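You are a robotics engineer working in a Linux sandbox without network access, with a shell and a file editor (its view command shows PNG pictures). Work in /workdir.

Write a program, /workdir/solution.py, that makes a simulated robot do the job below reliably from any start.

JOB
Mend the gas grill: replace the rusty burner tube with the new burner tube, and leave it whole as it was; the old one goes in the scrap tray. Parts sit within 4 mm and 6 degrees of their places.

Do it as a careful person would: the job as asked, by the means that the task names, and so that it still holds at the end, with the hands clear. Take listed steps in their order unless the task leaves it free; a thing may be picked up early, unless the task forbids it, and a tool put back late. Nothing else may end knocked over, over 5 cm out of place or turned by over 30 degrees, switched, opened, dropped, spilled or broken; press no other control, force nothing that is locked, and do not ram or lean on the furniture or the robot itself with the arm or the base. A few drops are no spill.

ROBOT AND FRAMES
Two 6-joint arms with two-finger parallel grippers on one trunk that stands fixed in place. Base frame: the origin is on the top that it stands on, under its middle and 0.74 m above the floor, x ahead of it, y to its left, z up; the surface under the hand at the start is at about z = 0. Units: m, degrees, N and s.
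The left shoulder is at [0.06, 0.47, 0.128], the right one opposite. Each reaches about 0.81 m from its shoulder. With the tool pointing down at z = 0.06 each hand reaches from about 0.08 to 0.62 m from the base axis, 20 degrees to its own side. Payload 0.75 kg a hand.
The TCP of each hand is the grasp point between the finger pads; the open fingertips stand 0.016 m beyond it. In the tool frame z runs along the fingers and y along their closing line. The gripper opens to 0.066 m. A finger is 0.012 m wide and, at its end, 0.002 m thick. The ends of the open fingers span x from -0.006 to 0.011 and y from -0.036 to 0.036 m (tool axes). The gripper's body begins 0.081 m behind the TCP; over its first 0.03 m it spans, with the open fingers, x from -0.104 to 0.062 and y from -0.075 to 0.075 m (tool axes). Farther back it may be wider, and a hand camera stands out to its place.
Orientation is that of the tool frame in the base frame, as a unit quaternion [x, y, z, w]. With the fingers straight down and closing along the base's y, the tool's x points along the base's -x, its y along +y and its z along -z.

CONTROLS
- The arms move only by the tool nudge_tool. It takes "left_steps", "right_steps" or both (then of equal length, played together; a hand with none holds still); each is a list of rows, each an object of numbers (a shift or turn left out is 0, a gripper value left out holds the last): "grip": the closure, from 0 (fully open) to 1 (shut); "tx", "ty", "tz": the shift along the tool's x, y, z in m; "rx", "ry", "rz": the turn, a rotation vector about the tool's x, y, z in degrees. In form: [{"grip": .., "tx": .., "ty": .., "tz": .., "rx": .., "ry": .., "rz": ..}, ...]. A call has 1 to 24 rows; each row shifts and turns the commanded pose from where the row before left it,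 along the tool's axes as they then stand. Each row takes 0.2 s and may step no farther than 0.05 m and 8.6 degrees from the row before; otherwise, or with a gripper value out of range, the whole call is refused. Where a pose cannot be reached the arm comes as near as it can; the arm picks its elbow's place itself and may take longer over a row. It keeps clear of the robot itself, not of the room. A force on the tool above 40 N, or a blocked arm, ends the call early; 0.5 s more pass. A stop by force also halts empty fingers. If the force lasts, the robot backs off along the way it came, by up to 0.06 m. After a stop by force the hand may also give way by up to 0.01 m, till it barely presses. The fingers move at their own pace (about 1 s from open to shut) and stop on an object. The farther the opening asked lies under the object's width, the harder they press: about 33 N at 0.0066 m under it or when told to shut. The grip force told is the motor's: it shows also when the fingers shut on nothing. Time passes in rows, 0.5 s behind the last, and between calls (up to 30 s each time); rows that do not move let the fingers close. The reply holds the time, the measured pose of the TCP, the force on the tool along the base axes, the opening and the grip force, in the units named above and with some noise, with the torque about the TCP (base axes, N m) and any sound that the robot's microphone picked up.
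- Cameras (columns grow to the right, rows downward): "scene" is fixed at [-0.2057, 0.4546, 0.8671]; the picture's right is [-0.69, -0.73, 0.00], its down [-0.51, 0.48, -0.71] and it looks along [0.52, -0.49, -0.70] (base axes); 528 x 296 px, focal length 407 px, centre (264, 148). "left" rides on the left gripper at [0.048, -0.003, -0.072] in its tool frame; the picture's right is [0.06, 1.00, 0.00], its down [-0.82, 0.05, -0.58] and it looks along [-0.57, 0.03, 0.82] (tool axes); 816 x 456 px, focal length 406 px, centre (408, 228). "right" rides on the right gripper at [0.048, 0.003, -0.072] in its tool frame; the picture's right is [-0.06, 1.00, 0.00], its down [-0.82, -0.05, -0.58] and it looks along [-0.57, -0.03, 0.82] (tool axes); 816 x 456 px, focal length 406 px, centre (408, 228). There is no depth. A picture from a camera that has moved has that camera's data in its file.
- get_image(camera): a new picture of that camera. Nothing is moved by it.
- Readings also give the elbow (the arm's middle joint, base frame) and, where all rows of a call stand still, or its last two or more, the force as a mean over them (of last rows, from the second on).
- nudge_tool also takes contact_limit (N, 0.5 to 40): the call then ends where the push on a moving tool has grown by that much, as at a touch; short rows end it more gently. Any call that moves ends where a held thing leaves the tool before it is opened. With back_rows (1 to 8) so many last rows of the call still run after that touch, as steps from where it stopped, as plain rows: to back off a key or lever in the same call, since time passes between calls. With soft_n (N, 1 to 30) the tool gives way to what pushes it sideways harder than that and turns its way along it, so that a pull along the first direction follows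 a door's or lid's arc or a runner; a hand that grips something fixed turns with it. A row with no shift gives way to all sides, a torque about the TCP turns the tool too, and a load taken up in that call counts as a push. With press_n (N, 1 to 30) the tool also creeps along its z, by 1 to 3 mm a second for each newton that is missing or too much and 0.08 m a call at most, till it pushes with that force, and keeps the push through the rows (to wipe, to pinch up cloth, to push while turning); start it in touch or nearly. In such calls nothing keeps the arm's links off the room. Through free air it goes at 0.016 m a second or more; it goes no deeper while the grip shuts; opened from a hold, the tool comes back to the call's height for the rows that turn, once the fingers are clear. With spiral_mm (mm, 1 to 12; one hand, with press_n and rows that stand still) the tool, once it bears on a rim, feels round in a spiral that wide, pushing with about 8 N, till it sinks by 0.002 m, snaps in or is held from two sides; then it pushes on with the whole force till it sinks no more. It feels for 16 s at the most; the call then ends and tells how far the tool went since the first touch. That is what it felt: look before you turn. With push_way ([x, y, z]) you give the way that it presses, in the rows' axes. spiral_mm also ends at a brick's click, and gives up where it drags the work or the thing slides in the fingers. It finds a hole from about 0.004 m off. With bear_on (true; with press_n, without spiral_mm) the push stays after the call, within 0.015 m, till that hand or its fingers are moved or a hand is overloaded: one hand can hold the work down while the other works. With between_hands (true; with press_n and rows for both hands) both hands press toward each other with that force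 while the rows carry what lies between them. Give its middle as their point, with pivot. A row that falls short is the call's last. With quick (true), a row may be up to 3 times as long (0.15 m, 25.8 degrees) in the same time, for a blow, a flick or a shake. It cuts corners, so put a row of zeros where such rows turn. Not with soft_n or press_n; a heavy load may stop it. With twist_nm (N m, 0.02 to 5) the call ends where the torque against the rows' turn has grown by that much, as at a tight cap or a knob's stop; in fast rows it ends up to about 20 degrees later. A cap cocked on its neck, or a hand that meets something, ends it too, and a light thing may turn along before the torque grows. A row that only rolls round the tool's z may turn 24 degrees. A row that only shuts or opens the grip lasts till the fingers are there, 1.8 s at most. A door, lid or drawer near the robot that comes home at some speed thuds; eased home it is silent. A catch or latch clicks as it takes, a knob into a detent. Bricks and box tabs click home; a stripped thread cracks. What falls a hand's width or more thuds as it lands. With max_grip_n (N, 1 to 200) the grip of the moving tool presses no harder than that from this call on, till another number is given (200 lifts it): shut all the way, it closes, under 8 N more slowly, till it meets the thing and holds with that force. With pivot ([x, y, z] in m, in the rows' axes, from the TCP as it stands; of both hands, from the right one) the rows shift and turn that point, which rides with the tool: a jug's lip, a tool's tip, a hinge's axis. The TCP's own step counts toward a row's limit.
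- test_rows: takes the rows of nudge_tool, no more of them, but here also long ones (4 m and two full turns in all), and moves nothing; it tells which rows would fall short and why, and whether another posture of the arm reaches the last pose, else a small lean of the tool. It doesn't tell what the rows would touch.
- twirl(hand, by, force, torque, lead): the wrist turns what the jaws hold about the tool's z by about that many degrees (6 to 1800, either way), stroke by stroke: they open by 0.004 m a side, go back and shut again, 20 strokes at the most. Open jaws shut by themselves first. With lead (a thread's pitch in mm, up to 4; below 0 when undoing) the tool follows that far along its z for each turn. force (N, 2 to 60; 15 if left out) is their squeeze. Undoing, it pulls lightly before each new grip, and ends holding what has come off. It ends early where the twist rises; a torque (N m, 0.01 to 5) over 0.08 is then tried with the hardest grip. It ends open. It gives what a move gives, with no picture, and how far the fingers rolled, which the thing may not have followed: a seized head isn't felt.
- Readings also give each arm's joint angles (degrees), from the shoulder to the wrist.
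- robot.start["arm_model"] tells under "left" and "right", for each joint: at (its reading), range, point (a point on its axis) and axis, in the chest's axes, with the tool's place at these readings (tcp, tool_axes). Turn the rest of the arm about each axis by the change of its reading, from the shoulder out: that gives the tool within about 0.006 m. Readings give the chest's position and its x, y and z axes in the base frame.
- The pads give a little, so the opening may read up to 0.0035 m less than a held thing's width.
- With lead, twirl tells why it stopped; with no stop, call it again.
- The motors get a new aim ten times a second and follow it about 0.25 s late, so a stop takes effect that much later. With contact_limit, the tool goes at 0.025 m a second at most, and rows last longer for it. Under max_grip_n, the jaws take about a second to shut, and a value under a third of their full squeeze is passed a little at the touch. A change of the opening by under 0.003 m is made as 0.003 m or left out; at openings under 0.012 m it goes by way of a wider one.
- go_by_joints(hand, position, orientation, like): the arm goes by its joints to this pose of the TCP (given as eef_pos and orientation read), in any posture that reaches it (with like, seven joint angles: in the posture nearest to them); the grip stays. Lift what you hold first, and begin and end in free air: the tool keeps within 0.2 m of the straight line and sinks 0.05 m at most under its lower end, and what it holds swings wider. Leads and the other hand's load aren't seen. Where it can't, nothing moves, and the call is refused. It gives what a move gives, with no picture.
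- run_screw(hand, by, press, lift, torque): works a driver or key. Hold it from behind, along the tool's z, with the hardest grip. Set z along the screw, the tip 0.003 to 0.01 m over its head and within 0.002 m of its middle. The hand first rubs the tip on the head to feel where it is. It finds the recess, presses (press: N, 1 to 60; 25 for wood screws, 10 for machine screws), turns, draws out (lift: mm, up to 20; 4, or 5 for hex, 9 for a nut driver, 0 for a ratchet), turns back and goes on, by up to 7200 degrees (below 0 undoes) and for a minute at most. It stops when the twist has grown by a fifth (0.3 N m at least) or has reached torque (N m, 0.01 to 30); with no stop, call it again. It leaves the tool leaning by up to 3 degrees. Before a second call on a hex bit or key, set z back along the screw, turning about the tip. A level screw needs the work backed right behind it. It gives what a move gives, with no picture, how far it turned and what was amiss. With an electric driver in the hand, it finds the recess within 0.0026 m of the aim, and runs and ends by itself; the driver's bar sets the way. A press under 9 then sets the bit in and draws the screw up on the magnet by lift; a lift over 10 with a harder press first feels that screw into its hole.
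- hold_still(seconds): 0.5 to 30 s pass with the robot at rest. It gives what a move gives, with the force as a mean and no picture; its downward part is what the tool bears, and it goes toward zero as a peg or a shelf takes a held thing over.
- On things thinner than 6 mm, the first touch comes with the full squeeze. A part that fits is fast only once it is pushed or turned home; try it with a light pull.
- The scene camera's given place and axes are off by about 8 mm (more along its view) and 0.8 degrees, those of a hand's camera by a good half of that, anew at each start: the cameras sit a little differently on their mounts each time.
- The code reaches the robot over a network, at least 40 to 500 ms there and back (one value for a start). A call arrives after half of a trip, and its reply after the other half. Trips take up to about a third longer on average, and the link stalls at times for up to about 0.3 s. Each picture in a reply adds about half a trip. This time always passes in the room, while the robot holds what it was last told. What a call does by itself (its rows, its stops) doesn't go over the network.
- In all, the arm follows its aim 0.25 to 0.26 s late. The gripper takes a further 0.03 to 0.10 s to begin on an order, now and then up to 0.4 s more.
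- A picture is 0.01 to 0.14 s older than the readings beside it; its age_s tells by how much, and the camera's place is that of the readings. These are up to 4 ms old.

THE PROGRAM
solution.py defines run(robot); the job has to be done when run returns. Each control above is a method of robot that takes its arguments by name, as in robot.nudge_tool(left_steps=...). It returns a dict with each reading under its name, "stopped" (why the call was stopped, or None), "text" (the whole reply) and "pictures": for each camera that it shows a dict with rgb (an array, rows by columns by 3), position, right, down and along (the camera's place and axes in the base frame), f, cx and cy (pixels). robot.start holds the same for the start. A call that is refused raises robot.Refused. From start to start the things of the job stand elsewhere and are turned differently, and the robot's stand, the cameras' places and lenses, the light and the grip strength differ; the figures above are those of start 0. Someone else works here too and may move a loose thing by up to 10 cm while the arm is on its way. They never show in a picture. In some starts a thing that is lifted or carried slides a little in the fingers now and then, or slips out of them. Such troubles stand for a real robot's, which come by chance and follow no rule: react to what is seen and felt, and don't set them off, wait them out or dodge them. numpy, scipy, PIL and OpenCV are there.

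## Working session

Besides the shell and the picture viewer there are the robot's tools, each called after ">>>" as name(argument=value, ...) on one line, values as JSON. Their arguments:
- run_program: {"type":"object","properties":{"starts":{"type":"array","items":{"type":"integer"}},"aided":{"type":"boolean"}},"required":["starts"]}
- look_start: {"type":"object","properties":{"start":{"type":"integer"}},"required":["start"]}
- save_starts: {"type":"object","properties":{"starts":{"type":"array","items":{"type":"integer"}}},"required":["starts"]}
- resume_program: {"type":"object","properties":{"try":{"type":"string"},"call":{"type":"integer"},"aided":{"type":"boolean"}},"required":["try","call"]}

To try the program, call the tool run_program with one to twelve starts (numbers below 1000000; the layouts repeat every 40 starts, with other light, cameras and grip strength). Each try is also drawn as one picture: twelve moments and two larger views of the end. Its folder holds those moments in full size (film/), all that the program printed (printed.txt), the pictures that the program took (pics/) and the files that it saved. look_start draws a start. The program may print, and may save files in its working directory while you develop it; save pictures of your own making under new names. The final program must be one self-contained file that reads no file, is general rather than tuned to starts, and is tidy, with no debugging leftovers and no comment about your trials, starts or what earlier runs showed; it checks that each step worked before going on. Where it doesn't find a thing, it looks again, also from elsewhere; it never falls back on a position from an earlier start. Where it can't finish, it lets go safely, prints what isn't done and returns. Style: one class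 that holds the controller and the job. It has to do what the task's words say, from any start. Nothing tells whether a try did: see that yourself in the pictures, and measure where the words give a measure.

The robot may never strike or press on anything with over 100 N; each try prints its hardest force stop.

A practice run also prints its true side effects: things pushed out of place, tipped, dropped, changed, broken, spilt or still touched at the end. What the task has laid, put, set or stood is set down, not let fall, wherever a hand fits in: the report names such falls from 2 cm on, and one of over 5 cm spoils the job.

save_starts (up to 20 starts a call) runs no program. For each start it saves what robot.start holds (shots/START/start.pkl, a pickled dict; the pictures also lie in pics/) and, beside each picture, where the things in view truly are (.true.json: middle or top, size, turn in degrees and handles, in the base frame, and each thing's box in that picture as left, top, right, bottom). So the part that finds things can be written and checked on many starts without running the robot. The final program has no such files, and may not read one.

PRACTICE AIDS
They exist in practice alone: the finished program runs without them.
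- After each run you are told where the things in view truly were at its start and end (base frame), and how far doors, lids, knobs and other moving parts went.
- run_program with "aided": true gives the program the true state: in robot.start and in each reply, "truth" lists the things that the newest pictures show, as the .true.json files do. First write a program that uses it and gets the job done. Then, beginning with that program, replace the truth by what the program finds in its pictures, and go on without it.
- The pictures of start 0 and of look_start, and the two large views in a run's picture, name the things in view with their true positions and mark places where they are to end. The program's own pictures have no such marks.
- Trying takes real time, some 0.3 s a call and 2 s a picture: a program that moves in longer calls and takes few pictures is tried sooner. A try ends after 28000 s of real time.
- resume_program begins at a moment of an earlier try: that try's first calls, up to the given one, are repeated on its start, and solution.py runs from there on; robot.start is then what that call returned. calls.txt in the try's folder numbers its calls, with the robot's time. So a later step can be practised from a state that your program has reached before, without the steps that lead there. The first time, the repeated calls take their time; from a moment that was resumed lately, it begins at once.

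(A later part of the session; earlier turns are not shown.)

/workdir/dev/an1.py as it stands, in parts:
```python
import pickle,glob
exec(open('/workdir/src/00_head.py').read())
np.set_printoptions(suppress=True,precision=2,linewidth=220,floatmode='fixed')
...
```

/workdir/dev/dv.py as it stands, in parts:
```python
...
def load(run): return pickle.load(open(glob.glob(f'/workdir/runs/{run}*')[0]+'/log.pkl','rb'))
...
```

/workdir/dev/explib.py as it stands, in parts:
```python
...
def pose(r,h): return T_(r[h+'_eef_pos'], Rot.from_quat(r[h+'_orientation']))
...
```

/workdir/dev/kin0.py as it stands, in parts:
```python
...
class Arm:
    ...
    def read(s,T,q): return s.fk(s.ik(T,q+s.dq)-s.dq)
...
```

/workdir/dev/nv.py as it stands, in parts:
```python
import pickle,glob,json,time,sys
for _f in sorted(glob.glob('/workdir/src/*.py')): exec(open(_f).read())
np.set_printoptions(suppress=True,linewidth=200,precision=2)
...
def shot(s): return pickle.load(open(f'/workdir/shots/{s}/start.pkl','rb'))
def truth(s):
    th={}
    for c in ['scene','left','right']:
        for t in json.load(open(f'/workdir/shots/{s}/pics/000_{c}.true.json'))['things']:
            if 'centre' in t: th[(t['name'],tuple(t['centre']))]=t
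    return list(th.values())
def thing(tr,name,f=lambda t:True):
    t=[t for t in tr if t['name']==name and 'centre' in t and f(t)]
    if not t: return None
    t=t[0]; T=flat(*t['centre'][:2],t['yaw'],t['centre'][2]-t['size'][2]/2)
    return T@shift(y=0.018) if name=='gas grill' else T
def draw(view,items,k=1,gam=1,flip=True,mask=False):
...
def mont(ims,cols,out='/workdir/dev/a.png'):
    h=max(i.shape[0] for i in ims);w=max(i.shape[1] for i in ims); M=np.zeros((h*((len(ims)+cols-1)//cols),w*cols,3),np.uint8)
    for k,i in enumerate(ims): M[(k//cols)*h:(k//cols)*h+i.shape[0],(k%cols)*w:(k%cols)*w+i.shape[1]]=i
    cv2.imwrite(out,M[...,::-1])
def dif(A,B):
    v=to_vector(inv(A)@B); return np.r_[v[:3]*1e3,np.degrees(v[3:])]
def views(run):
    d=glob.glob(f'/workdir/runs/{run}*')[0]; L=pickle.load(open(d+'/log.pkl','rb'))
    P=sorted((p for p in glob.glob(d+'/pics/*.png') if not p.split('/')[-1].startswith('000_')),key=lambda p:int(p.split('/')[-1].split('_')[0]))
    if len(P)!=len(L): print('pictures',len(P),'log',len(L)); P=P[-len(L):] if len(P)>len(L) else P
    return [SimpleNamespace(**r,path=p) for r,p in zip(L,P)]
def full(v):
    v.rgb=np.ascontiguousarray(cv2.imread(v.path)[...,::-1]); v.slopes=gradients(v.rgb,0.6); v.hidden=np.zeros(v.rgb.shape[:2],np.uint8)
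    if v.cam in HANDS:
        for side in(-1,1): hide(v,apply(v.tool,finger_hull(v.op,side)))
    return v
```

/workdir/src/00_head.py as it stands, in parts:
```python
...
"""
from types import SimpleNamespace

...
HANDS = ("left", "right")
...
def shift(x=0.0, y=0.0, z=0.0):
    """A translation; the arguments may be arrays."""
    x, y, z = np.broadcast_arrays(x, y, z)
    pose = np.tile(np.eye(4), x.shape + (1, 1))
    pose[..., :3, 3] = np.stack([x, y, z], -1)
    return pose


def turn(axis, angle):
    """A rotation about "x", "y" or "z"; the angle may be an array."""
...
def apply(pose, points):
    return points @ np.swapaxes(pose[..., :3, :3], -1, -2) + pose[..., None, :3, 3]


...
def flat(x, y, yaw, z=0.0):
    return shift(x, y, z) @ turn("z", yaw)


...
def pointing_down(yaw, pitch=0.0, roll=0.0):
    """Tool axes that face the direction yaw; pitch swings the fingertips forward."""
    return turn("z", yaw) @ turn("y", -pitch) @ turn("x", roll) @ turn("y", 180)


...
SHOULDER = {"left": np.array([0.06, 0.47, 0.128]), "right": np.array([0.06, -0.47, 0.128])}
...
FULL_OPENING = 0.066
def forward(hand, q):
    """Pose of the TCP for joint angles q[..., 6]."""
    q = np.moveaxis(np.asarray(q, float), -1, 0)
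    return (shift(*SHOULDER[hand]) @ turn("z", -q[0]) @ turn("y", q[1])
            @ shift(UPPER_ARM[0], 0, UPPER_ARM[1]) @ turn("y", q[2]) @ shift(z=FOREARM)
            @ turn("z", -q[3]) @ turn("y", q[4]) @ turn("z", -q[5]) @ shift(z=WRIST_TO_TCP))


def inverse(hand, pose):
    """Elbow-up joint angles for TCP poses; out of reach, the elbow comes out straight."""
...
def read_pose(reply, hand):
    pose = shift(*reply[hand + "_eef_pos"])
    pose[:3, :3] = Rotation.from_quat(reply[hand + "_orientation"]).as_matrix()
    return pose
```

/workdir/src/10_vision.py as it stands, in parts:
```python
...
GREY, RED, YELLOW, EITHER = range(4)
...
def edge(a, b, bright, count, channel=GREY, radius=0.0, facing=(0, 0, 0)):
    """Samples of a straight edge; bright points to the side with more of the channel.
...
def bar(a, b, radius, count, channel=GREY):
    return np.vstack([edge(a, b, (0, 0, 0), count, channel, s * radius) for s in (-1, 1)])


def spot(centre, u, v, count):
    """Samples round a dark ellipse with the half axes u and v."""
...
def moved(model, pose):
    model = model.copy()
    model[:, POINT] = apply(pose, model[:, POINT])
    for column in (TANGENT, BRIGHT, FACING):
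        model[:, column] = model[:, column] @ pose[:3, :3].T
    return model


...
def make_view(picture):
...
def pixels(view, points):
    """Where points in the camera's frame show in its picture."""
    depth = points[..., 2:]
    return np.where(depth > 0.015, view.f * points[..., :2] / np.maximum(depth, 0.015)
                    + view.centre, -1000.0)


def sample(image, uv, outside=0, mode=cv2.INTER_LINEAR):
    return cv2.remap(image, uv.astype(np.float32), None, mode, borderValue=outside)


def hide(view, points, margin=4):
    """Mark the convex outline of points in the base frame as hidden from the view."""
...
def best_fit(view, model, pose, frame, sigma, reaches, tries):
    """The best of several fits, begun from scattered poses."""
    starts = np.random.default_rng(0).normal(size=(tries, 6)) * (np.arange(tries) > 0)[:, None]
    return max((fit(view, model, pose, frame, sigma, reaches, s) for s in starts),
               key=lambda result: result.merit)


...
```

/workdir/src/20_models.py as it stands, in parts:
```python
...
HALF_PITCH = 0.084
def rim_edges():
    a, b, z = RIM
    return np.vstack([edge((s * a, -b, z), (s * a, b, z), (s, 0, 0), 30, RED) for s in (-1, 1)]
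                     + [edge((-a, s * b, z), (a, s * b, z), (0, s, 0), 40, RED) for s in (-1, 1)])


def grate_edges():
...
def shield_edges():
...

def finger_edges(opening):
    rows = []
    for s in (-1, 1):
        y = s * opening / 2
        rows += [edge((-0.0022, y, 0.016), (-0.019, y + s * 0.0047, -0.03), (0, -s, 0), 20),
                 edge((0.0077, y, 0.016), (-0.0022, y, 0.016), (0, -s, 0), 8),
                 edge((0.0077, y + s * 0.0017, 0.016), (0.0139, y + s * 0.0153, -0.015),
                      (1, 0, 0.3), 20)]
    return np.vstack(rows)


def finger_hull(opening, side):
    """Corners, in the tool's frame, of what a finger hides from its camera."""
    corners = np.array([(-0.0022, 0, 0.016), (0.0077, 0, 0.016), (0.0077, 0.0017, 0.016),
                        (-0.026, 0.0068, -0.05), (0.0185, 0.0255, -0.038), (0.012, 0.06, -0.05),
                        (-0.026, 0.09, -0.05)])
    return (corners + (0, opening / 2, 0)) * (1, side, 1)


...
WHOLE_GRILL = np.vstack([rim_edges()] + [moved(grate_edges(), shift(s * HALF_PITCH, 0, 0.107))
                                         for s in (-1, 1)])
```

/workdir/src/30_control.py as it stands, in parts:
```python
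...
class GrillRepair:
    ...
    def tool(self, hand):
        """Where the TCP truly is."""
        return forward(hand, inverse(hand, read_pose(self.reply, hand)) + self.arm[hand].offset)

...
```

```bash
cd /workdir/dev && cat dv.py | head -80; python - <<'E'
import pickle
L=pickle.load(open('/workdir/runs/007_start32/log.pkl','rb')); print(type(L),len(L)); x=L[8]; print(type(x)); print({k:(type(v),getattr(v,'shape',None)) for k,v in x.items()} if isinstance(x,dict) else x)
E
```

```text
import glob
exec(open('/workdir/dev/explib.py').read()); exec(open('/workdir/dev/vis1.py').read())
from scipy.optimize import least_squares
np.set_printoptions(suppress=True,linewidth=200)
def load(run): return pickle.load(open(glob.glob(f'/workdir/runs/{run}*')[0]+'/log.pkl','rb'))
def ex(v): return T_(v[:3],Rot.from_rotvec(v[3:6]))
def draw(e,items,k=1,gam=1):
    im=cv2.resize((255*(e['rgb']/255.)**gam).astype(np.uint8),None,fx=k,fy=k,interpolation=cv2.INTER_CUBIC).copy()
    for T,S,col in items:
        P,uv,n,ok=place(e,T,S)
        for p in uv[ok]:
            if np.abs(p).max()<3000: cv2.circle(im,(int(round((p[0]+.5)*k-.5)),int(round((p[1]+.5)*k-.5))),1,col,-1)
    return im[::-1,::-1] if e['cam']!='scene' else im
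def mont(ims,cols,out='/workdir/dev/a.png'):
    h=max(i.shape[0] for i in ims);w=max(i.shape[1] for i in ims); M=np.zeros((h*((len(ims)+cols-1)//cols),w*cols,3),np.uint8)
    for k,i in enumerate(ims): M[(k//cols)*h:(k//cols)*h+i.shape[0],(k%cols)*w:(k%cols)*w+i.shape[1]]=i
    cv2.imwrite(out,M[...,::-1])
def grillT(truth):
    g=[t for t in truth if t['name']=='gas grill'][0]
    return T_([g['centre'][0],g['centre'][1],0],Rz(g['yaw']))@T_([0,0.018,0])
exec(open('/workdir/dev/kin0.py').read())
_st32=pickle.load(open('/workdir/shots/32/start.pkl','rb'))
def cam32(e):
    A=Arm(_st32,'left',[2.81,-0.24,0.32,-5.31,-1.51,-0.53]); q=np.array(e['r']['left_joint angles'])[JI]
    return A.fk(q+A.dq)@inv(A.fk(q))@camT(e)
G32=T_([0.348,0.244,0],Rz(-115))@T_([0,0.018,0])@T_([0.0002,0.0012,0],Rz(-0.73))
def bundle(model,p,items,mask,fix,rngs=(4,3,3)):
    p=np.array(p,float); n_=len(p); Ts=[T for e,T in items]; es=[e for e,T in items]
    for rng in rngs:
        obs=[]
        for e,T in zip(es,Ts):
            S=model(p); P,uv,n,ok=place(e,T,S); q,good,vis=search(e,mask,uv,n,ok,S[:,10],rng); obs.append((good,q[good],n[good]))
        def f(v):
            S=model(p+v[:n_]); return np.concatenate([((place(e,ex(v[n_+6*k:n_+6+6*k])@Ts[k],S[o[0]])[1]-o[1])*o[2]).sum(1) for k,(e,o) in enumerate(zip(es,obs))]+[v[:n_]*100,v[list(fix)]*1e6,v[n_:]*20])
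        v=least_squares(f,np.zeros(n_+6*len(es)),loss='soft_l1',f_scale=0.5,x_scale=1e-3,max_nfev=10).x
        p=p+v[:n_]; Ts=[ex(v[n_+6*k:n_+6+6*k])@T for k,T in enumerate(Ts)]
        print(np.round(p*1e3,2),np.median(np.abs(f(v*0))))
    return p,Ts
<class 'list'> 19
<class 'dict'>
{'position': (<class 'numpy.ndarray'>, (3,)), 'right': (<class 'numpy.ndarray'>, (3,)), 'down': (<class 'numpy.ndarray'>, (3,)), 'along': (<class 'numpy.ndarray'>, (3,)), 'f': (<class 'float'>, None), 'cx': (<class 'float'>, None), 'cy': (<class 'float'>, None), 'age_s': (<class 'float'>, None), 'rgb': (<class 'numpy.ndarray'>, (456, 816, 3)), 'cam': (<class 'str'>, None), 'truth': (<class 'list'>, None), 'r': (<class 'dict'>, None)}
```

```bash
cd /workdir && python - <<'E'
s=open('src/20_models.py').read()
new='''def tube_edges():
    """The collar with its window lies toward -y, the tab with its hole toward +y."""
    rows = [bar((0, -0.07, 0.013), (0, 0.066, 0.013), 0.01106, 24, EITHER),
            bar((0, -0.1, 0.013), (0, -0.076, 0.013), 0.013, 5, EITHER),
            edge((-0.011, 0.077, 0.0245), (0.011, 0.077, 0.0245), (0, 1, 0), 6, EITHER),
            edge((-0.014, 0.1155, 0.0025), (0.014, 0.1155, 0.0025), (0, -1, 0), 6, EITHER),
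            spot(np.array([0, 0.1043, 0.0025]), (0.0035, 0, 0), (0, 0.0035, 0), 10)]
    for s in (-1, 1):
        ports = np.vstack([spot(np.array([0, y, 0.0111]), (0.00104, 0, 0), (0, 0.00104, 0), 4)
                           for y in np.arange(17) * 0.008 - 0.058])
        rows += [moved(ports, shift(z=0.013) @ turn("y", s * 38)),
                 edge((s * 0.0141, 0.094, 0.0025), (s * 0.0141, 0.1155, 0.0025), (-s, 0, 0), 6, EITHER),
                 edge((s * 0.0038, -0.0958, 0.0258), (s * 0.0038, -0.0803, 0.0258), (s, 0, 0), 6),
                 edge((-0.0038, s * 0.0077 - 0.088, 0.0258), (0.0038, s * 0.0077 - 0.088, 0.0258),
                      (0, s, 0), 3)]
    return np.vstack(rows)


def finger_edges('''
s=s.replace("def finger_edges(",new,1)
open('src/20_models.py','w').write(s)
E
cd dev && cat > old.py <<'E'
from nv import *
OFF32=np.array([2.81,-0.24,0.32,-5.31,-1.51,-0.53])
_s=shot(32); _eye=inv(read_pose(_s,'left'))@make_view(_s['pictures']['left']).pose
def oldview(run,i,cache={}):
    if run not in cache: cache[run]=load(run)
    e=cache[run][i]; v=make_view(e); v.truth=e['truth']; v.op=e['r']['left_opening']
    q=inverse('left',v.pose@inv(_eye)); v.tool=forward('left',q+OFF32); v.pose=v.tool@_eye
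    for side in(-1,1): hide(v,apply(v.tool,finger_hull(v.op,side)))
    return v
G32=flat(0.348,0.244,-115)@shift(y=0.018)@flat(0.0002,0.0012,-0.73)
E
cat > t5.py <<'E'
from old import *
M=tube_edges(); R=rim_edges(); ims=[]
for i in range(8,19):
    v=oldview('007',i)
    g=best_fit(v,R,G32,G32@shift(z=0.128),(0.004,0.004,0.003,1,1,1),(20,12,6,3),4)
    U=g.pose@shift(0.084,0.004,0.045)
    rs=[best_fit(v,M,U@shift(y=dy),U@shift(z=0.013),(0.003,0.002,0.003,1,3,1),(12,8,5,3,2),8) for dy in(-0.016,-0.008,0,0.008)]
    r=max(rs,key=lambda r:r.merit)
    print(i,v.tool[:3,3],'rim %.2f %.0f'%(g.share,g.hits),dif(G32,g.pose),'tube %.2f %.0f'%(r.share,r.hits),dif(g.pose,r.pose),[round(x.merit) for x in rs])
    if i in(8,10,12,14,16,18): ims.append(draw(v,[(M,r.pose,(0,255,0)),(R,g.pose,(0,255,255))],1,0.7,mask=True))
mont(ims,2)
E
python t5.py && echo ok
```

```text
8 [0.33 0.16 0.2 ] rim 0.79 53 [ 2.14  0.71  0.25 -0.1  -0.43  0.59] tube 0.93 228 [84.63 -2.19 47.3  -0.34  0.04  0.16] [125, 154, 123, 106]
9 [0.27 0.19 0.19] rim 0.95 42 [ 0.3  -2.02 -0.44 -0.6   0.16  0.61] tube 0.92 220 [83.98 -3.34 47.97 -0.11 -0.14 -0.05] [126, 148, 128, 109]
10 [0.37 0.14 0.16] rim 0.91 21 [ 3.17 -1.04  1.14 -0.41 -0.11  0.25] tube 0.90 125 [83.53 -2.75 48.01 -0.42  0.28  0.3 ] [67, 83, 71, 69]
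11 [0.37 0.14 0.11] rim 0.00 0 [ 0. -0.  0.  0.  0. -0.] tube 0.89 106 [87.05 -3.02 48.8  -0.54  0.15  0.52] [50, 68, 63, 58]
12 [0.36 0.14 0.16] rim 0.88 19 [ 2.89 -0.64  0.89 -0.3  -0.09  0.32] tube 0.91 133 [84.18 -2.59 47.91 -0.47  0.29  0.28] [72, 89, 76, 73]
13 [0.33 0.16 0.16] rim 0.94 21 [-1.09 -1.04  0.83 -0.32  0.01  0.11] tube 0.92 227 [83.74 -2.61 47.6   0.08  0.22  0.37] [123, 152, 130, 108]
14 [0.3  0.17 0.15] rim 0.96 21 [-0.84 -0.27  0.43  0.1   0.4   0.15] tube 0.96 107 [82.28 -1.02 48.   -0.27 -0.38  0.21] [58, 72, 54, 39]
15 [0.29 0.17 0.13] rim 0.90 18 [ 0.17  0.46 -0.05  0.05  0.11  0.13] tube 0.95 102 [82.46 -0.87 47.95 -0.14 -0.26  0.28] [61, 68, 51, 35]
16 [0.33 0.16 0.1 ] rim 0.00 0 [ 0. -0.  0.  0.  0. -0.] tube 0.89 153 [86.57 -2.95 48.32 -0.54  0.13  0.51] [88, 100, 97, 92]
17 [0.33 0.16 0.06] rim 0.00 0 [ 0. -0.  0.  0.  0. -0.] tube 0.84 152 [86.8  -2.73 48.65 -0.59  0.31  0.47] [86, 96, 94, 90]
18 [0.33 0.16 0.06] rim 0.00 0 [ 0. -0.  0.  0.  0. -0.] tube 0.82 132 [86.05 -2.8  48.41 -0.51  0.28  0.39] [72, 82, 79, 78]
ok
```

View /workdir/dev/a.png

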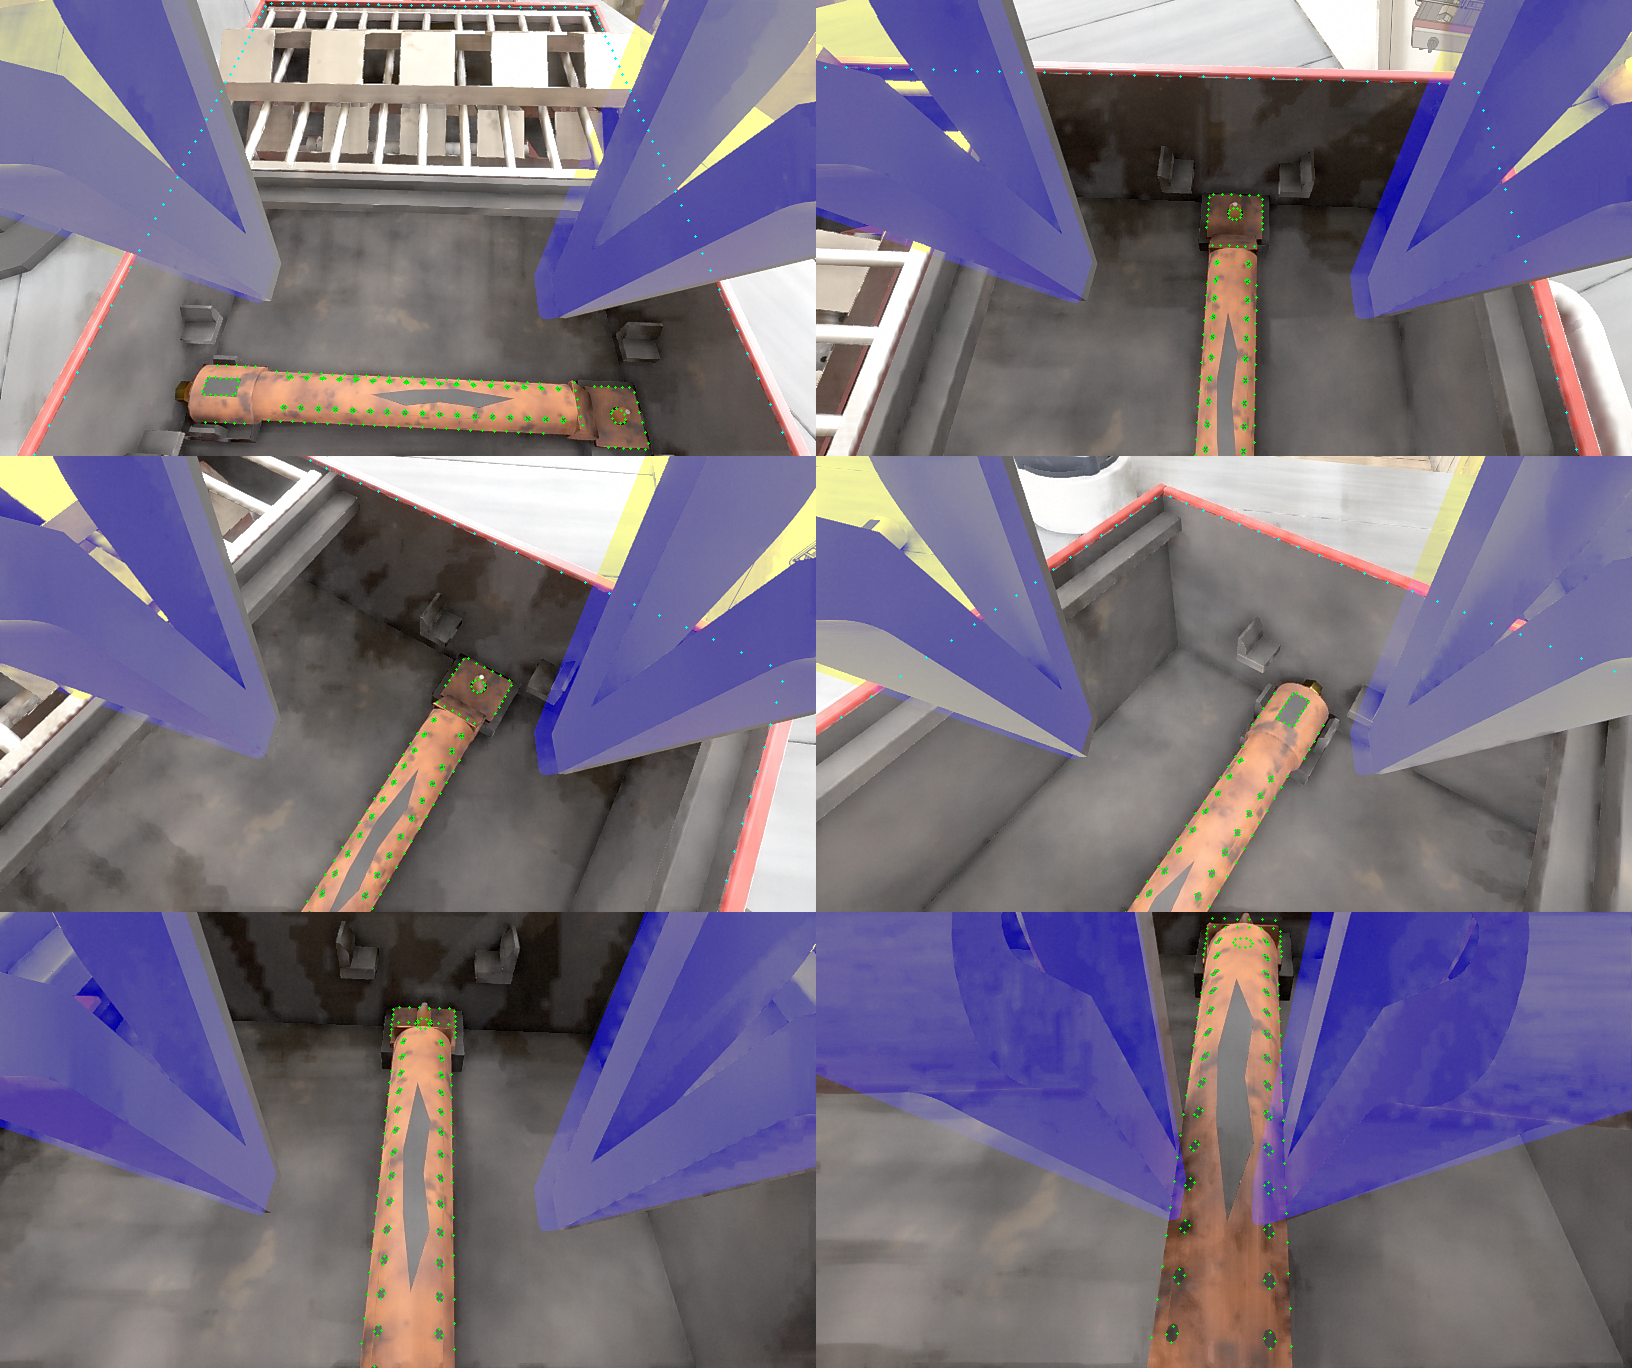

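```bash
cd /workdir/dev && cat ../runs/013*/printed.txt | grep -v '^$' | cut -c1-220; python - <<'E'
from nv import *
for s in (32,22,7,13,0,5):
    tr=truth(s); G=thing(tr,'gas grill')
    for t in tr:
        if t['name'] in('burner tube','flame tamer','heat shield','cooking grate') or 'tube' in t['name'] or 'shield' in t['name'] or 'grate' in t['name']:
            T=flat(*t['centre'][:2],t['yaw'],t['centre'][2]-t['size'][2]/2); print(s,t['name'],t['size'],dif(G,T))
E
```

```text
miss [0.73 1.11 1.29 0.85 0.98 0.93 0.82 0.97]
left [-0.16  0.11  0.12 -1.97  0.93  1.13] [-2.63 -3.47 11.3  -0.2   0.09 -0.3 ] [0.17 0.59 0.37 0.12 0.14 0.11]
right [ 0.22  0.68 -1.45 -2.07 -0.46 -0.99] [-0.02  2.59 -4.29  0.16 -0.13  0.35] [0.15 0.7  0.37 0.13 0.12 0.12]
grill [-6.7  -4.7   0.    0.    0.    0.24]
0.0211
miss [0.93 0.97 1.08 1.44 0.47 0.69 0.43 0.91]
left [ 0.37 -0.35  0.18 -1.48  2.48  2.44] [-2.08 -5.14 -2.74  0.04  0.16  0.05] [0.17 0.64 0.39 0.13 0.15 0.12]
right [-1.11  0.18 -0.29  2.75  2.32  2.07] [-4.05  5.19 -3.46 -0.08 -0.14 -0.21] [0.16 0.5  0.32 0.12 0.15 0.11]
grill [-4.89 -7.24  0.    0.    0.   -0.46]
0.021
miss [0.71 1.04 0.88 0.78 0.89 0.54 0.56 0.62]
left [ 1.89  0.53 -0.34 -5.2  -1.63 -1.46] [ 2.28 -0.07  1.09 -0.46 -0.01  0.05] [0.16 0.51 0.37 0.12 0.14 0.12]
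right [ 0.62  0.11 -0.48 -0.97 -0.7   1.15] [-4.26  1.83  5.75  0.21 -0.4  -0.08] [0.14 0.53 0.45 0.12 0.16 0.13]
grill [-4.84  6.3   0.    0.    0.   -0.15]
0.0211
miss [0.79 1.19 0.73 0.56 0.81 0.55 1.29 1.9 ]
left [-0.56 -0.34  0.29  0.67  1.19 -2.24] [ -0.17   3.29 -11.11   0.38   0.39   0.23] [0.16 0.58 0.4  0.13 0.14 0.12]
right [ 0.3  -0.48  0.43 -0.8   1.71  1.35] [ 1.17 -1.95 -9.37 -0.19 -0.01  0.34] [0.16 0.65 0.44 0.13 0.11 0.12]
grill [-3.75 -2.52  0.    0.    0.    0.44]
0.0208
32 burner tube [0.028, 0.218, 0.026] [-84.39   4.44  45.     0.     0.     0.  ]
32 heat shield [0.056, 0.226, 0.026] [-83.61   0.39  75.     0.     0.     0.  ]
32 grill grate [0.16, 0.228, 0.018] [-83.61   0.39 107.     0.     0.     0.  ]
32 burner tube [0.028, 0.218, 0.026] [397.28  -1.56   0.     0.     0.    28.  ]
32 heat shield [0.056, 0.226, 0.026] [83.74  1.19 75.    0.    0.    0.  ]
32 grill grate [0.16, 0.228, 0.018] [ 84.16   0.28 107.     0.     0.     0.  ]
32 rusty burner tube [0.028, 0.218, 0.026] [84.28  4.75 45.    0.    0.    0.  ]
22 burner tube [0.028, 0.218, 0.026] [-83.75   3.79  45.     0.     0.    -0.  ]
22 heat shield [0.056, 0.226, 0.026] [-83.96   0.19  75.     0.     0.    -0.  ]
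22 grill grate [0.16, 0.228, 0.018] [-83.96   0.19 107.     0.     0.    -0.  ]
22 burner tube [0.028, 0.218, 0.026] [ 219.28 -247.1     0.      0.      0.    128.  ]
22 heat shield [0.056, 0.226, 0.026] [84.04 -1.19 75.    0.    0.   -0.  ]
22 grill grate [0.16, 0.228, 0.018] [ 84.04  -1.19 107.     0.     0.    -0.  ]
22 rusty burner tube [0.028, 0.218, 0.026] [84.25  2.41 45.    0.    0.   -0.  ]
7 burner tube [0.028, 0.218, 0.026] [-84.16   3.33  45.     0.     0.    -0.  ]
7 heat shield [0.056, 0.226, 0.026] [-84.31  -0.91  75.     0.     0.    -0.  ]
7 grill grate [0.16, 0.228, 0.018] [-84.31  -0.91 107.     0.     0.    -0.  ]
7 burner tube [0.028, 0.218, 0.026] [ 177.85 -334.82    0.      0.      0.    156.  ]
7 heat shield [0.056, 0.226, 0.026] [83.45  1.02 75.    0.    0.   -0.  ]
7 grill grate [0.16, 0.228, 0.018] [ 83.45   1.02 107.     0.     0.    -0.  ]
7 rusty burner tube [0.028, 0.218, 0.026] [83.59  5.26 45.    0.    0.   -0.  ]
13 burner tube [0.028, 0.218, 0.026] [-83.66   5.27  45.     0.     0.     0.  ]
13 heat shield [0.056, 0.226, 0.026] [-84.32   1.08  75.     0.     0.     0.  ]
13 grill grate [0.16, 0.228, 0.018] [-84.32   1.08 107.     0.     0.     0.  ]
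13 burner tube [0.028, 0.218, 0.026] [384.99  57.76   0.     0.     0.    62.  ]
13 heat shield [0.056, 0.226, 0.026] [84.48  0.12 75.    0.    0.    0.  ]
13 grill grate [0.16, 0.228, 0.018] [ 84.48   0.12 107.     0.     0.     0.  ]
13 rusty burner tube [0.028, 0.218, 0.026] [84.34  3.72 45.    0.    0.    0.  ]
0 burner tube [0.028, 0.218, 0.026] [-84.54   3.86  45.     0.     0.    -0.  ]
0 heat shield [0.056, 0.226, 0.026] [-84.47  -0.38  75.     0.     0.    -0.  ]
0 grill grate [0.16, 0.228, 0.018] [-84.47  -0.38 107.     0.     0.    -0.  ]
0 burner tube [0.028, 0.218, 0.026] [ 199.84  201.9     0.     -0.     -0.   -137.  ]
0 heat shield [0.056, 0.226, 0.026] [83.82  1.14 75.    0.    0.   -0.  ]
0 grill grate [0.16, 0.228, 0.018] [ 83.82   1.14 107.     0.     0.    -0.  ]
0 rusty burner tube [0.028, 0.218, 0.026] [83.06  4.67 45.    0.    0.   -0.  ]
5 burner tube [0.028, 0.218, 0.026] [-84.28   4.53  45.     0.     0.     0.  ]
5 heat shield [0.056, 0.226, 0.026] [-84.13   0.29  75.     0.     0.     0.  ]
5 grill grate [0.16, 0.228, 0.018] [-84.13   0.29 107.     0.     0.     0.  ]
5 burner tube [0.028, 0.218, 0.026] [ 251.09 -238.47    0.      0.      0.    -35.  ]
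5 heat shield [0.056, 0.226, 0.026] [83.58 -0.22 75.    0.    0.    0.  ]
5 grill grate [0.16, 0.228, 0.018] [ 83.58  -0.22 107.     0.     0.     0.  ]
5 rusty burner tube [0.028, 0.218, 0.026] [84.16  3.33 45.    0.    0.    0.  ]
```

```bash
cd /workdir && python - <<'E'
s=open('src/20_models.py').read()
a=s.index("def tube_edges():"); b=s.index("def finger_edges(")
new='''def tube_edges():
    """The collar with its window lies toward -y, the tab with its hole toward +y."""
    rows = [bar((0, -0.076, 0.013), (0, 0.06, 0.013), 0.01106, 24, EITHER),
            bar((0, -0.106, 0.013), (0, -0.082, 0.013), 0.013, 5, EITHER),
            edge((-0.011, 0.071, 0.0245), (0.011, 0.071, 0.0245), (0, 1, 0), 12, EITHER),
            edge((-0.014, 0.1095, 0.0025), (0.014, 0.1095, 0.0025), (0, -1, 0), 6, EITHER),
            spot(np.array([0, 0.0983, 0.0025]), (0.0035, 0, 0), (0, 0.0035, 0), 10)]
    ports = np.vstack([spot(np.array([0, k * 0.008, 0.0111]), (0.00104, 0, 0), (0, 0.00104, 0),
                            8 if abs(k) == 8 else 4) for k in range(-8, 9)])
    for s in (-1, 1):
        rows += [moved(ports, shift(z=0.013) @ turn("y", s * 38)),
                 edge((s * 0.0141, 0.088, 0.0025), (s * 0.0141, 0.1095, 0.0025), (-s, 0, 0), 6, EITHER),
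                 edge((s * 0.0038, -0.1017, 0.0258), (s * 0.0038, -0.0863, 0.0258), (s, 0, 0), 6),
                 edge((-0.0038, s * 0.0077 - 0.094, 0.0258), (0.0038, s * 0.0077 - 0.094, 0.0258),
                      (0, s, 0), 6)]
    return np.vstack(rows)


'''
open('src/20_models.py','w').write(s[:a]+new+s[b:])
E
cd dev && cat > t6.py <<'E'
from nv import *
ims=[]
for run in ('013_start32','013_start22','013_start7','013_start13'):
    V=views(run); out=[]
    for i,v in enumerate(V[:11]):
        f=v.fits.get(len(WHOLE_GRILL))
        if v.cam=='scene' or f is None: continue
        full(v); G=f['pose']; row=[]
        for s in (-1,1):
            x,y=np.meshgrid(np.arange(-0.008,0.0081,0.002),np.arange(-0.1,0.07,0.001))
            uv=pixels(v,apply(inv(v.pose)@G,np.dstack([x+s*0.084,y,x*0+0.066])))
            r,g,b=np.moveaxis(sample(v.rgb,uv).astype(float)+8,-1,0); ok=sample(v.hidden,uv,1,cv2.INTER_NEAREST)==0
            rust=(r>1.3*g)&(g>1.1*b)&(r<2.4*g)&ok
            row.append((int(rust.sum()),int(ok.sum())))
        out.append(row)
        if i in(3,8): ims.append(draw(v,[],0.66))
    print(run,out)
mont(ims,3)
E
python t6.py && echo ok
```

```text
013_start32 [[(1, 1449), (183, 979)], [(8, 1340), (102, 623)], [(3, 416), (211, 1266)], [(0, 1441), (349, 1530)], [(0, 1530), (106, 1530)], [(0, 1530), (213, 1530)], [(0, 1530), (144, 1530)], [(0, 1530), (188, 1530)]]
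013_start22 [[(9, 1530), (66, 1189)], [(30, 1046), (216, 1225)], [(22, 1247), (151, 1529)], [(0, 1530), (0, 1530)], [(24, 1456), (432, 1439)], [(26, 1132), (286, 972)], [(35, 1459), (324, 1352)], [(90, 1524), (220, 1001)]]
013_start7 [[(1, 1530), (1, 1530)], [(0, 870), (82, 1395)], [(17, 1123), (30, 1486)], [(1, 1511), (0, 1422)], [(16, 1530), (64, 1530)], [(0, 1530), (59, 1530)], [(0, 1530), (70, 1530)], [(0, 1032), (103, 1530)]]
013_start13 [[(0, 1449), (200, 1485)], [(0, 1344), (58, 484)], [(1, 565), (163, 1203)], [(0, 1530), (152, 1530)], [(0, 1530), (11, 1530)], [(0, 1530), (83, 1511)], [(0, 1530), (58, 1530)], [(0, 1530), (49, 1530)]]
ok
```

View /workdir/dev/a.png

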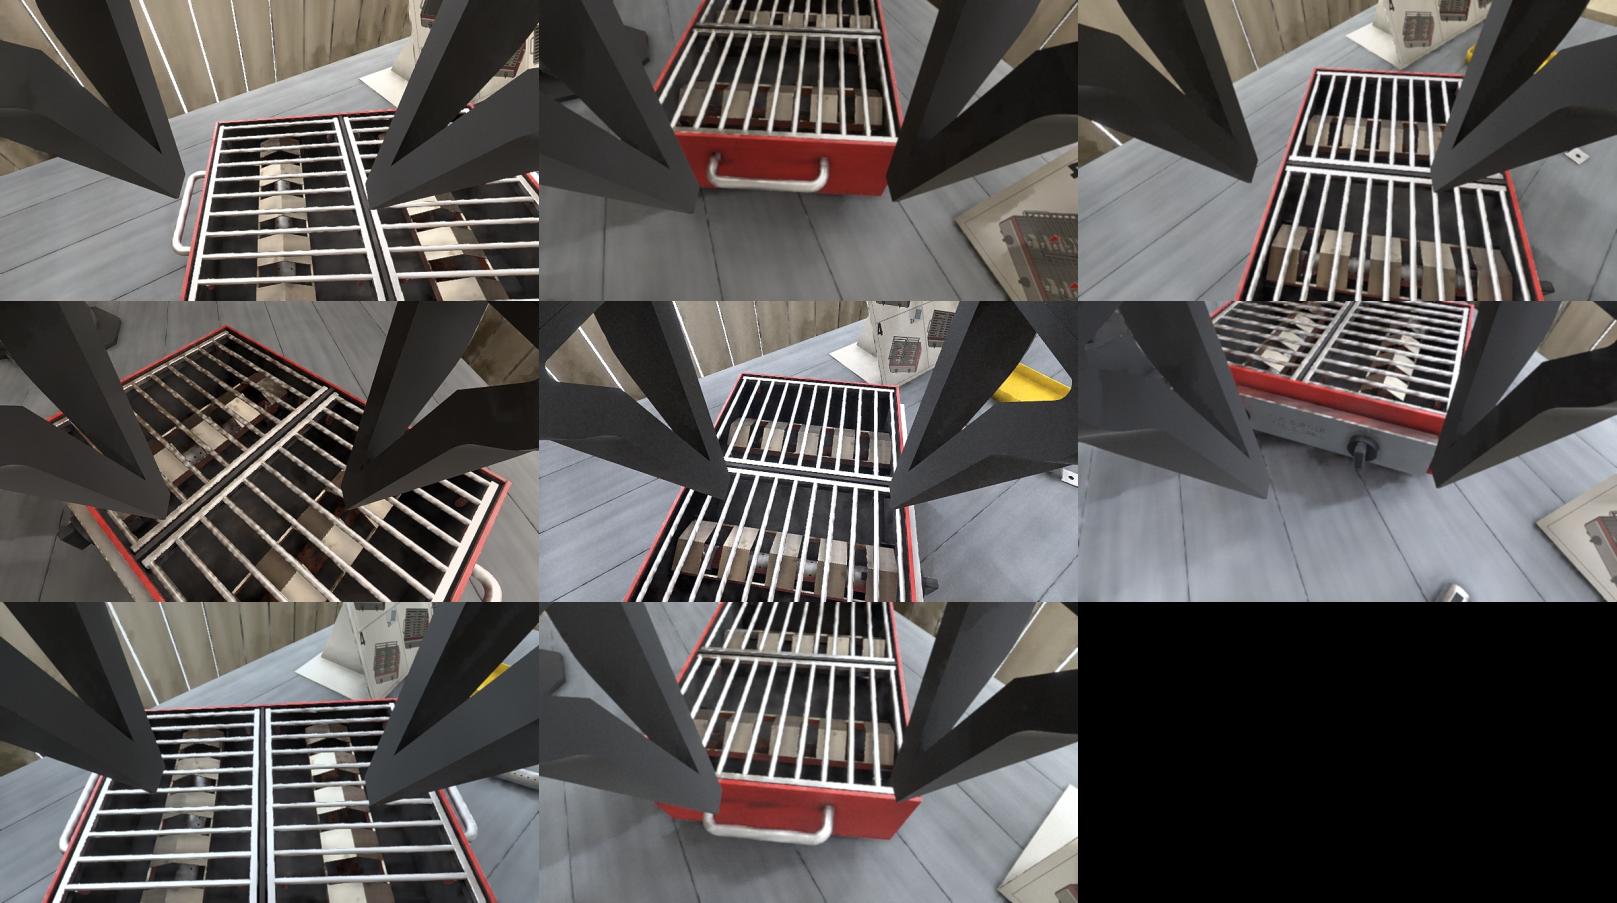

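```bash
cd /workdir && python - <<'E'
s=open('src/20_models.py').read()
s=s[:s.index("WHOLE_GRILL")]
s+='''def box_corners(size):
    """Corners of a box of half width, half length and height that stands on its origin."""
    return np.array(list(product((-size[0], size[0]), (-size[1], size[1]), (0, size[2]))))


def make_part(name, edges, size, seat, spread, width, period, entry, grasps):
    """A part of the grill.

    The fingers come opened to spread and close on width. Its pattern repeats along y with period.
    Up to entry above its seat it can touch what guides it there.
    Each grasp is a pose of the TCP in the part's frame, its cost and whether it fits the firebox.
    """
    poses, costs, narrow = (np.array(column) for column in zip(*grasps))
    outline = [(x * size[0], y * size[1], 0) for x in (-1, 0, 1) for y in np.linspace(-1, 1, 9)]
    return SimpleNamespace(name=name, edges=edges, size=size, seat=seat, spread=spread, width=width,
                           period=period, entry=entry, grasps=poses, awkward=costs, narrow=narrow,
                           corners=box_corners(size), outline=np.array(outline), pose=None)


def make_grate():
    grasps = [(shift(0, y, 0.0155) @ pointing_down(facing, pitch, roll) @ shift(z=-0.0065),
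               (pitch / 35) ** 2 + (roll / 8) ** 2 + 10 * abs(y), True)
              for facing, pitch, roll, y in product((0, 180), (0, 8, 16, 24), (-5, 0, 5),
                                                    (-0.022, 0, 0.022))]
    return make_part("grate", grate_edges(), (0.08, 0.114, 0.018), shift(HALF_PITCH, 0, 0.107),
                     0.058, 0.0466, 0.022, 0.013, grasps)


def make_shield():
    grasps = [(shift(0, y, 0.008) @ pointing_down(facing, pitch) @ shift(z=-0.012),
               (pitch / 35) ** 2 + 25 * abs(y), True)
              for facing, pitch, y in product((90, -90), (0, 7, 14, 21), (-0.012, 0, 0.012))]
    return make_part("heat shield", shield_edges(), (0.028, 0.113, 0.026), shift(HALF_PITCH, 0, 0.075),
                     FULL_OPENING, 0.0556, 0.0492, 0.016, grasps)


def make_tube(name):
    grasps = [(shift(0, y, 0.013) @ pointing_down(facing, pitch, roll) @ shift(z=-0.007),
               (pitch / 35) ** 2 + (roll / 12) ** 2 + 60 * abs(y), pitch <= 15)
              for facing, pitch, roll, y in product((90, -90), (0, 7, 15, 28), (-7, 0, 7),
                                                    (-0.008, 0, 0.008))]
    return make_part(name, tube_edges(), (0.014, 0.11, 0.026), shift(HALF_PITCH, 0.004, 0.046),
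                     0.044, 0.0205, 0.008, 0.024, grasps)


OTHER_HALF = np.vstack([rim_edges(), moved(grate_edges(), shift(-HALF_PITCH, 0, 0.107))])
WHOLE_GRILL = np.vstack([OTHER_HALF, moved(grate_edges(), shift(HALF_PITCH, 0, 0.107))])
GRILL_BOXES = ((0.173, 0.123, 0.128), (0.206, 0.06, 0.128), (0.15, 0.156, 0.128))
TRAY_BOX = (0.06, 0.14, 0.028)
ROBOT_BOXES = ([(shift(x=-0.05) @ turn("z", yaw), (0.1, 0.06, 1)) for yaw in (0,)]
               + [(flat(*SHOULDER[hand][:2], 0), (0.1, 0.1, 1)) for hand in HANDS])


'''
open('src/20_models.py','w').write(s)
s=open('src/00_head.py').read()
s=s.replace("from types import","from itertools import permutations, product\nfrom types import")
open('src/00_head.py','w').write(s)
s=open('dev/nv.py').read()
s=s.replace("for _f in sorted(glob.glob('/workdir/src/*.py')): exec(open(_f).read())","exec(compile(''.join(open(_f).read() for _f in sorted(glob.glob('/workdir/src/*.py'))),'src','exec'))")
open('dev/nv.py','w').write(s)
E
cd dev && python - <<'E'
from nv import *
ims=[]
for run,i in (('013_start22',2),('013_start7',11),('013_start32',11),('013_start13',11)):
    V=views(run); v=full(V[i]); ims.append(draw(v,[],1.5))
mont(ims,2)
print([t for t in truth(22) if 'grill' not in t['name'] and 'tube' not in t['name'] and 'shield' not in t['name']])
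E
```

```text
[{'name': 'scrap tray', 'centre': [0.35, -0.435, 0.014], 'size': [0.12, 0.28, 0.028], 'yaw': -90.0, 'tilt': 0, 'foot_top_z': [0.0, 0.028], 'box': [240, 0, 406, 164]}, {'name': 'leaflet', 'centre': [0.648, -0.483, 0.133], 'size': [0.42, 0.193, 0.265], 'yaw': -96.0, 'tilt': 0, 'foot_top_z': [0.0, 0.265], 'box': [10, 186, 517, 456]}]
```

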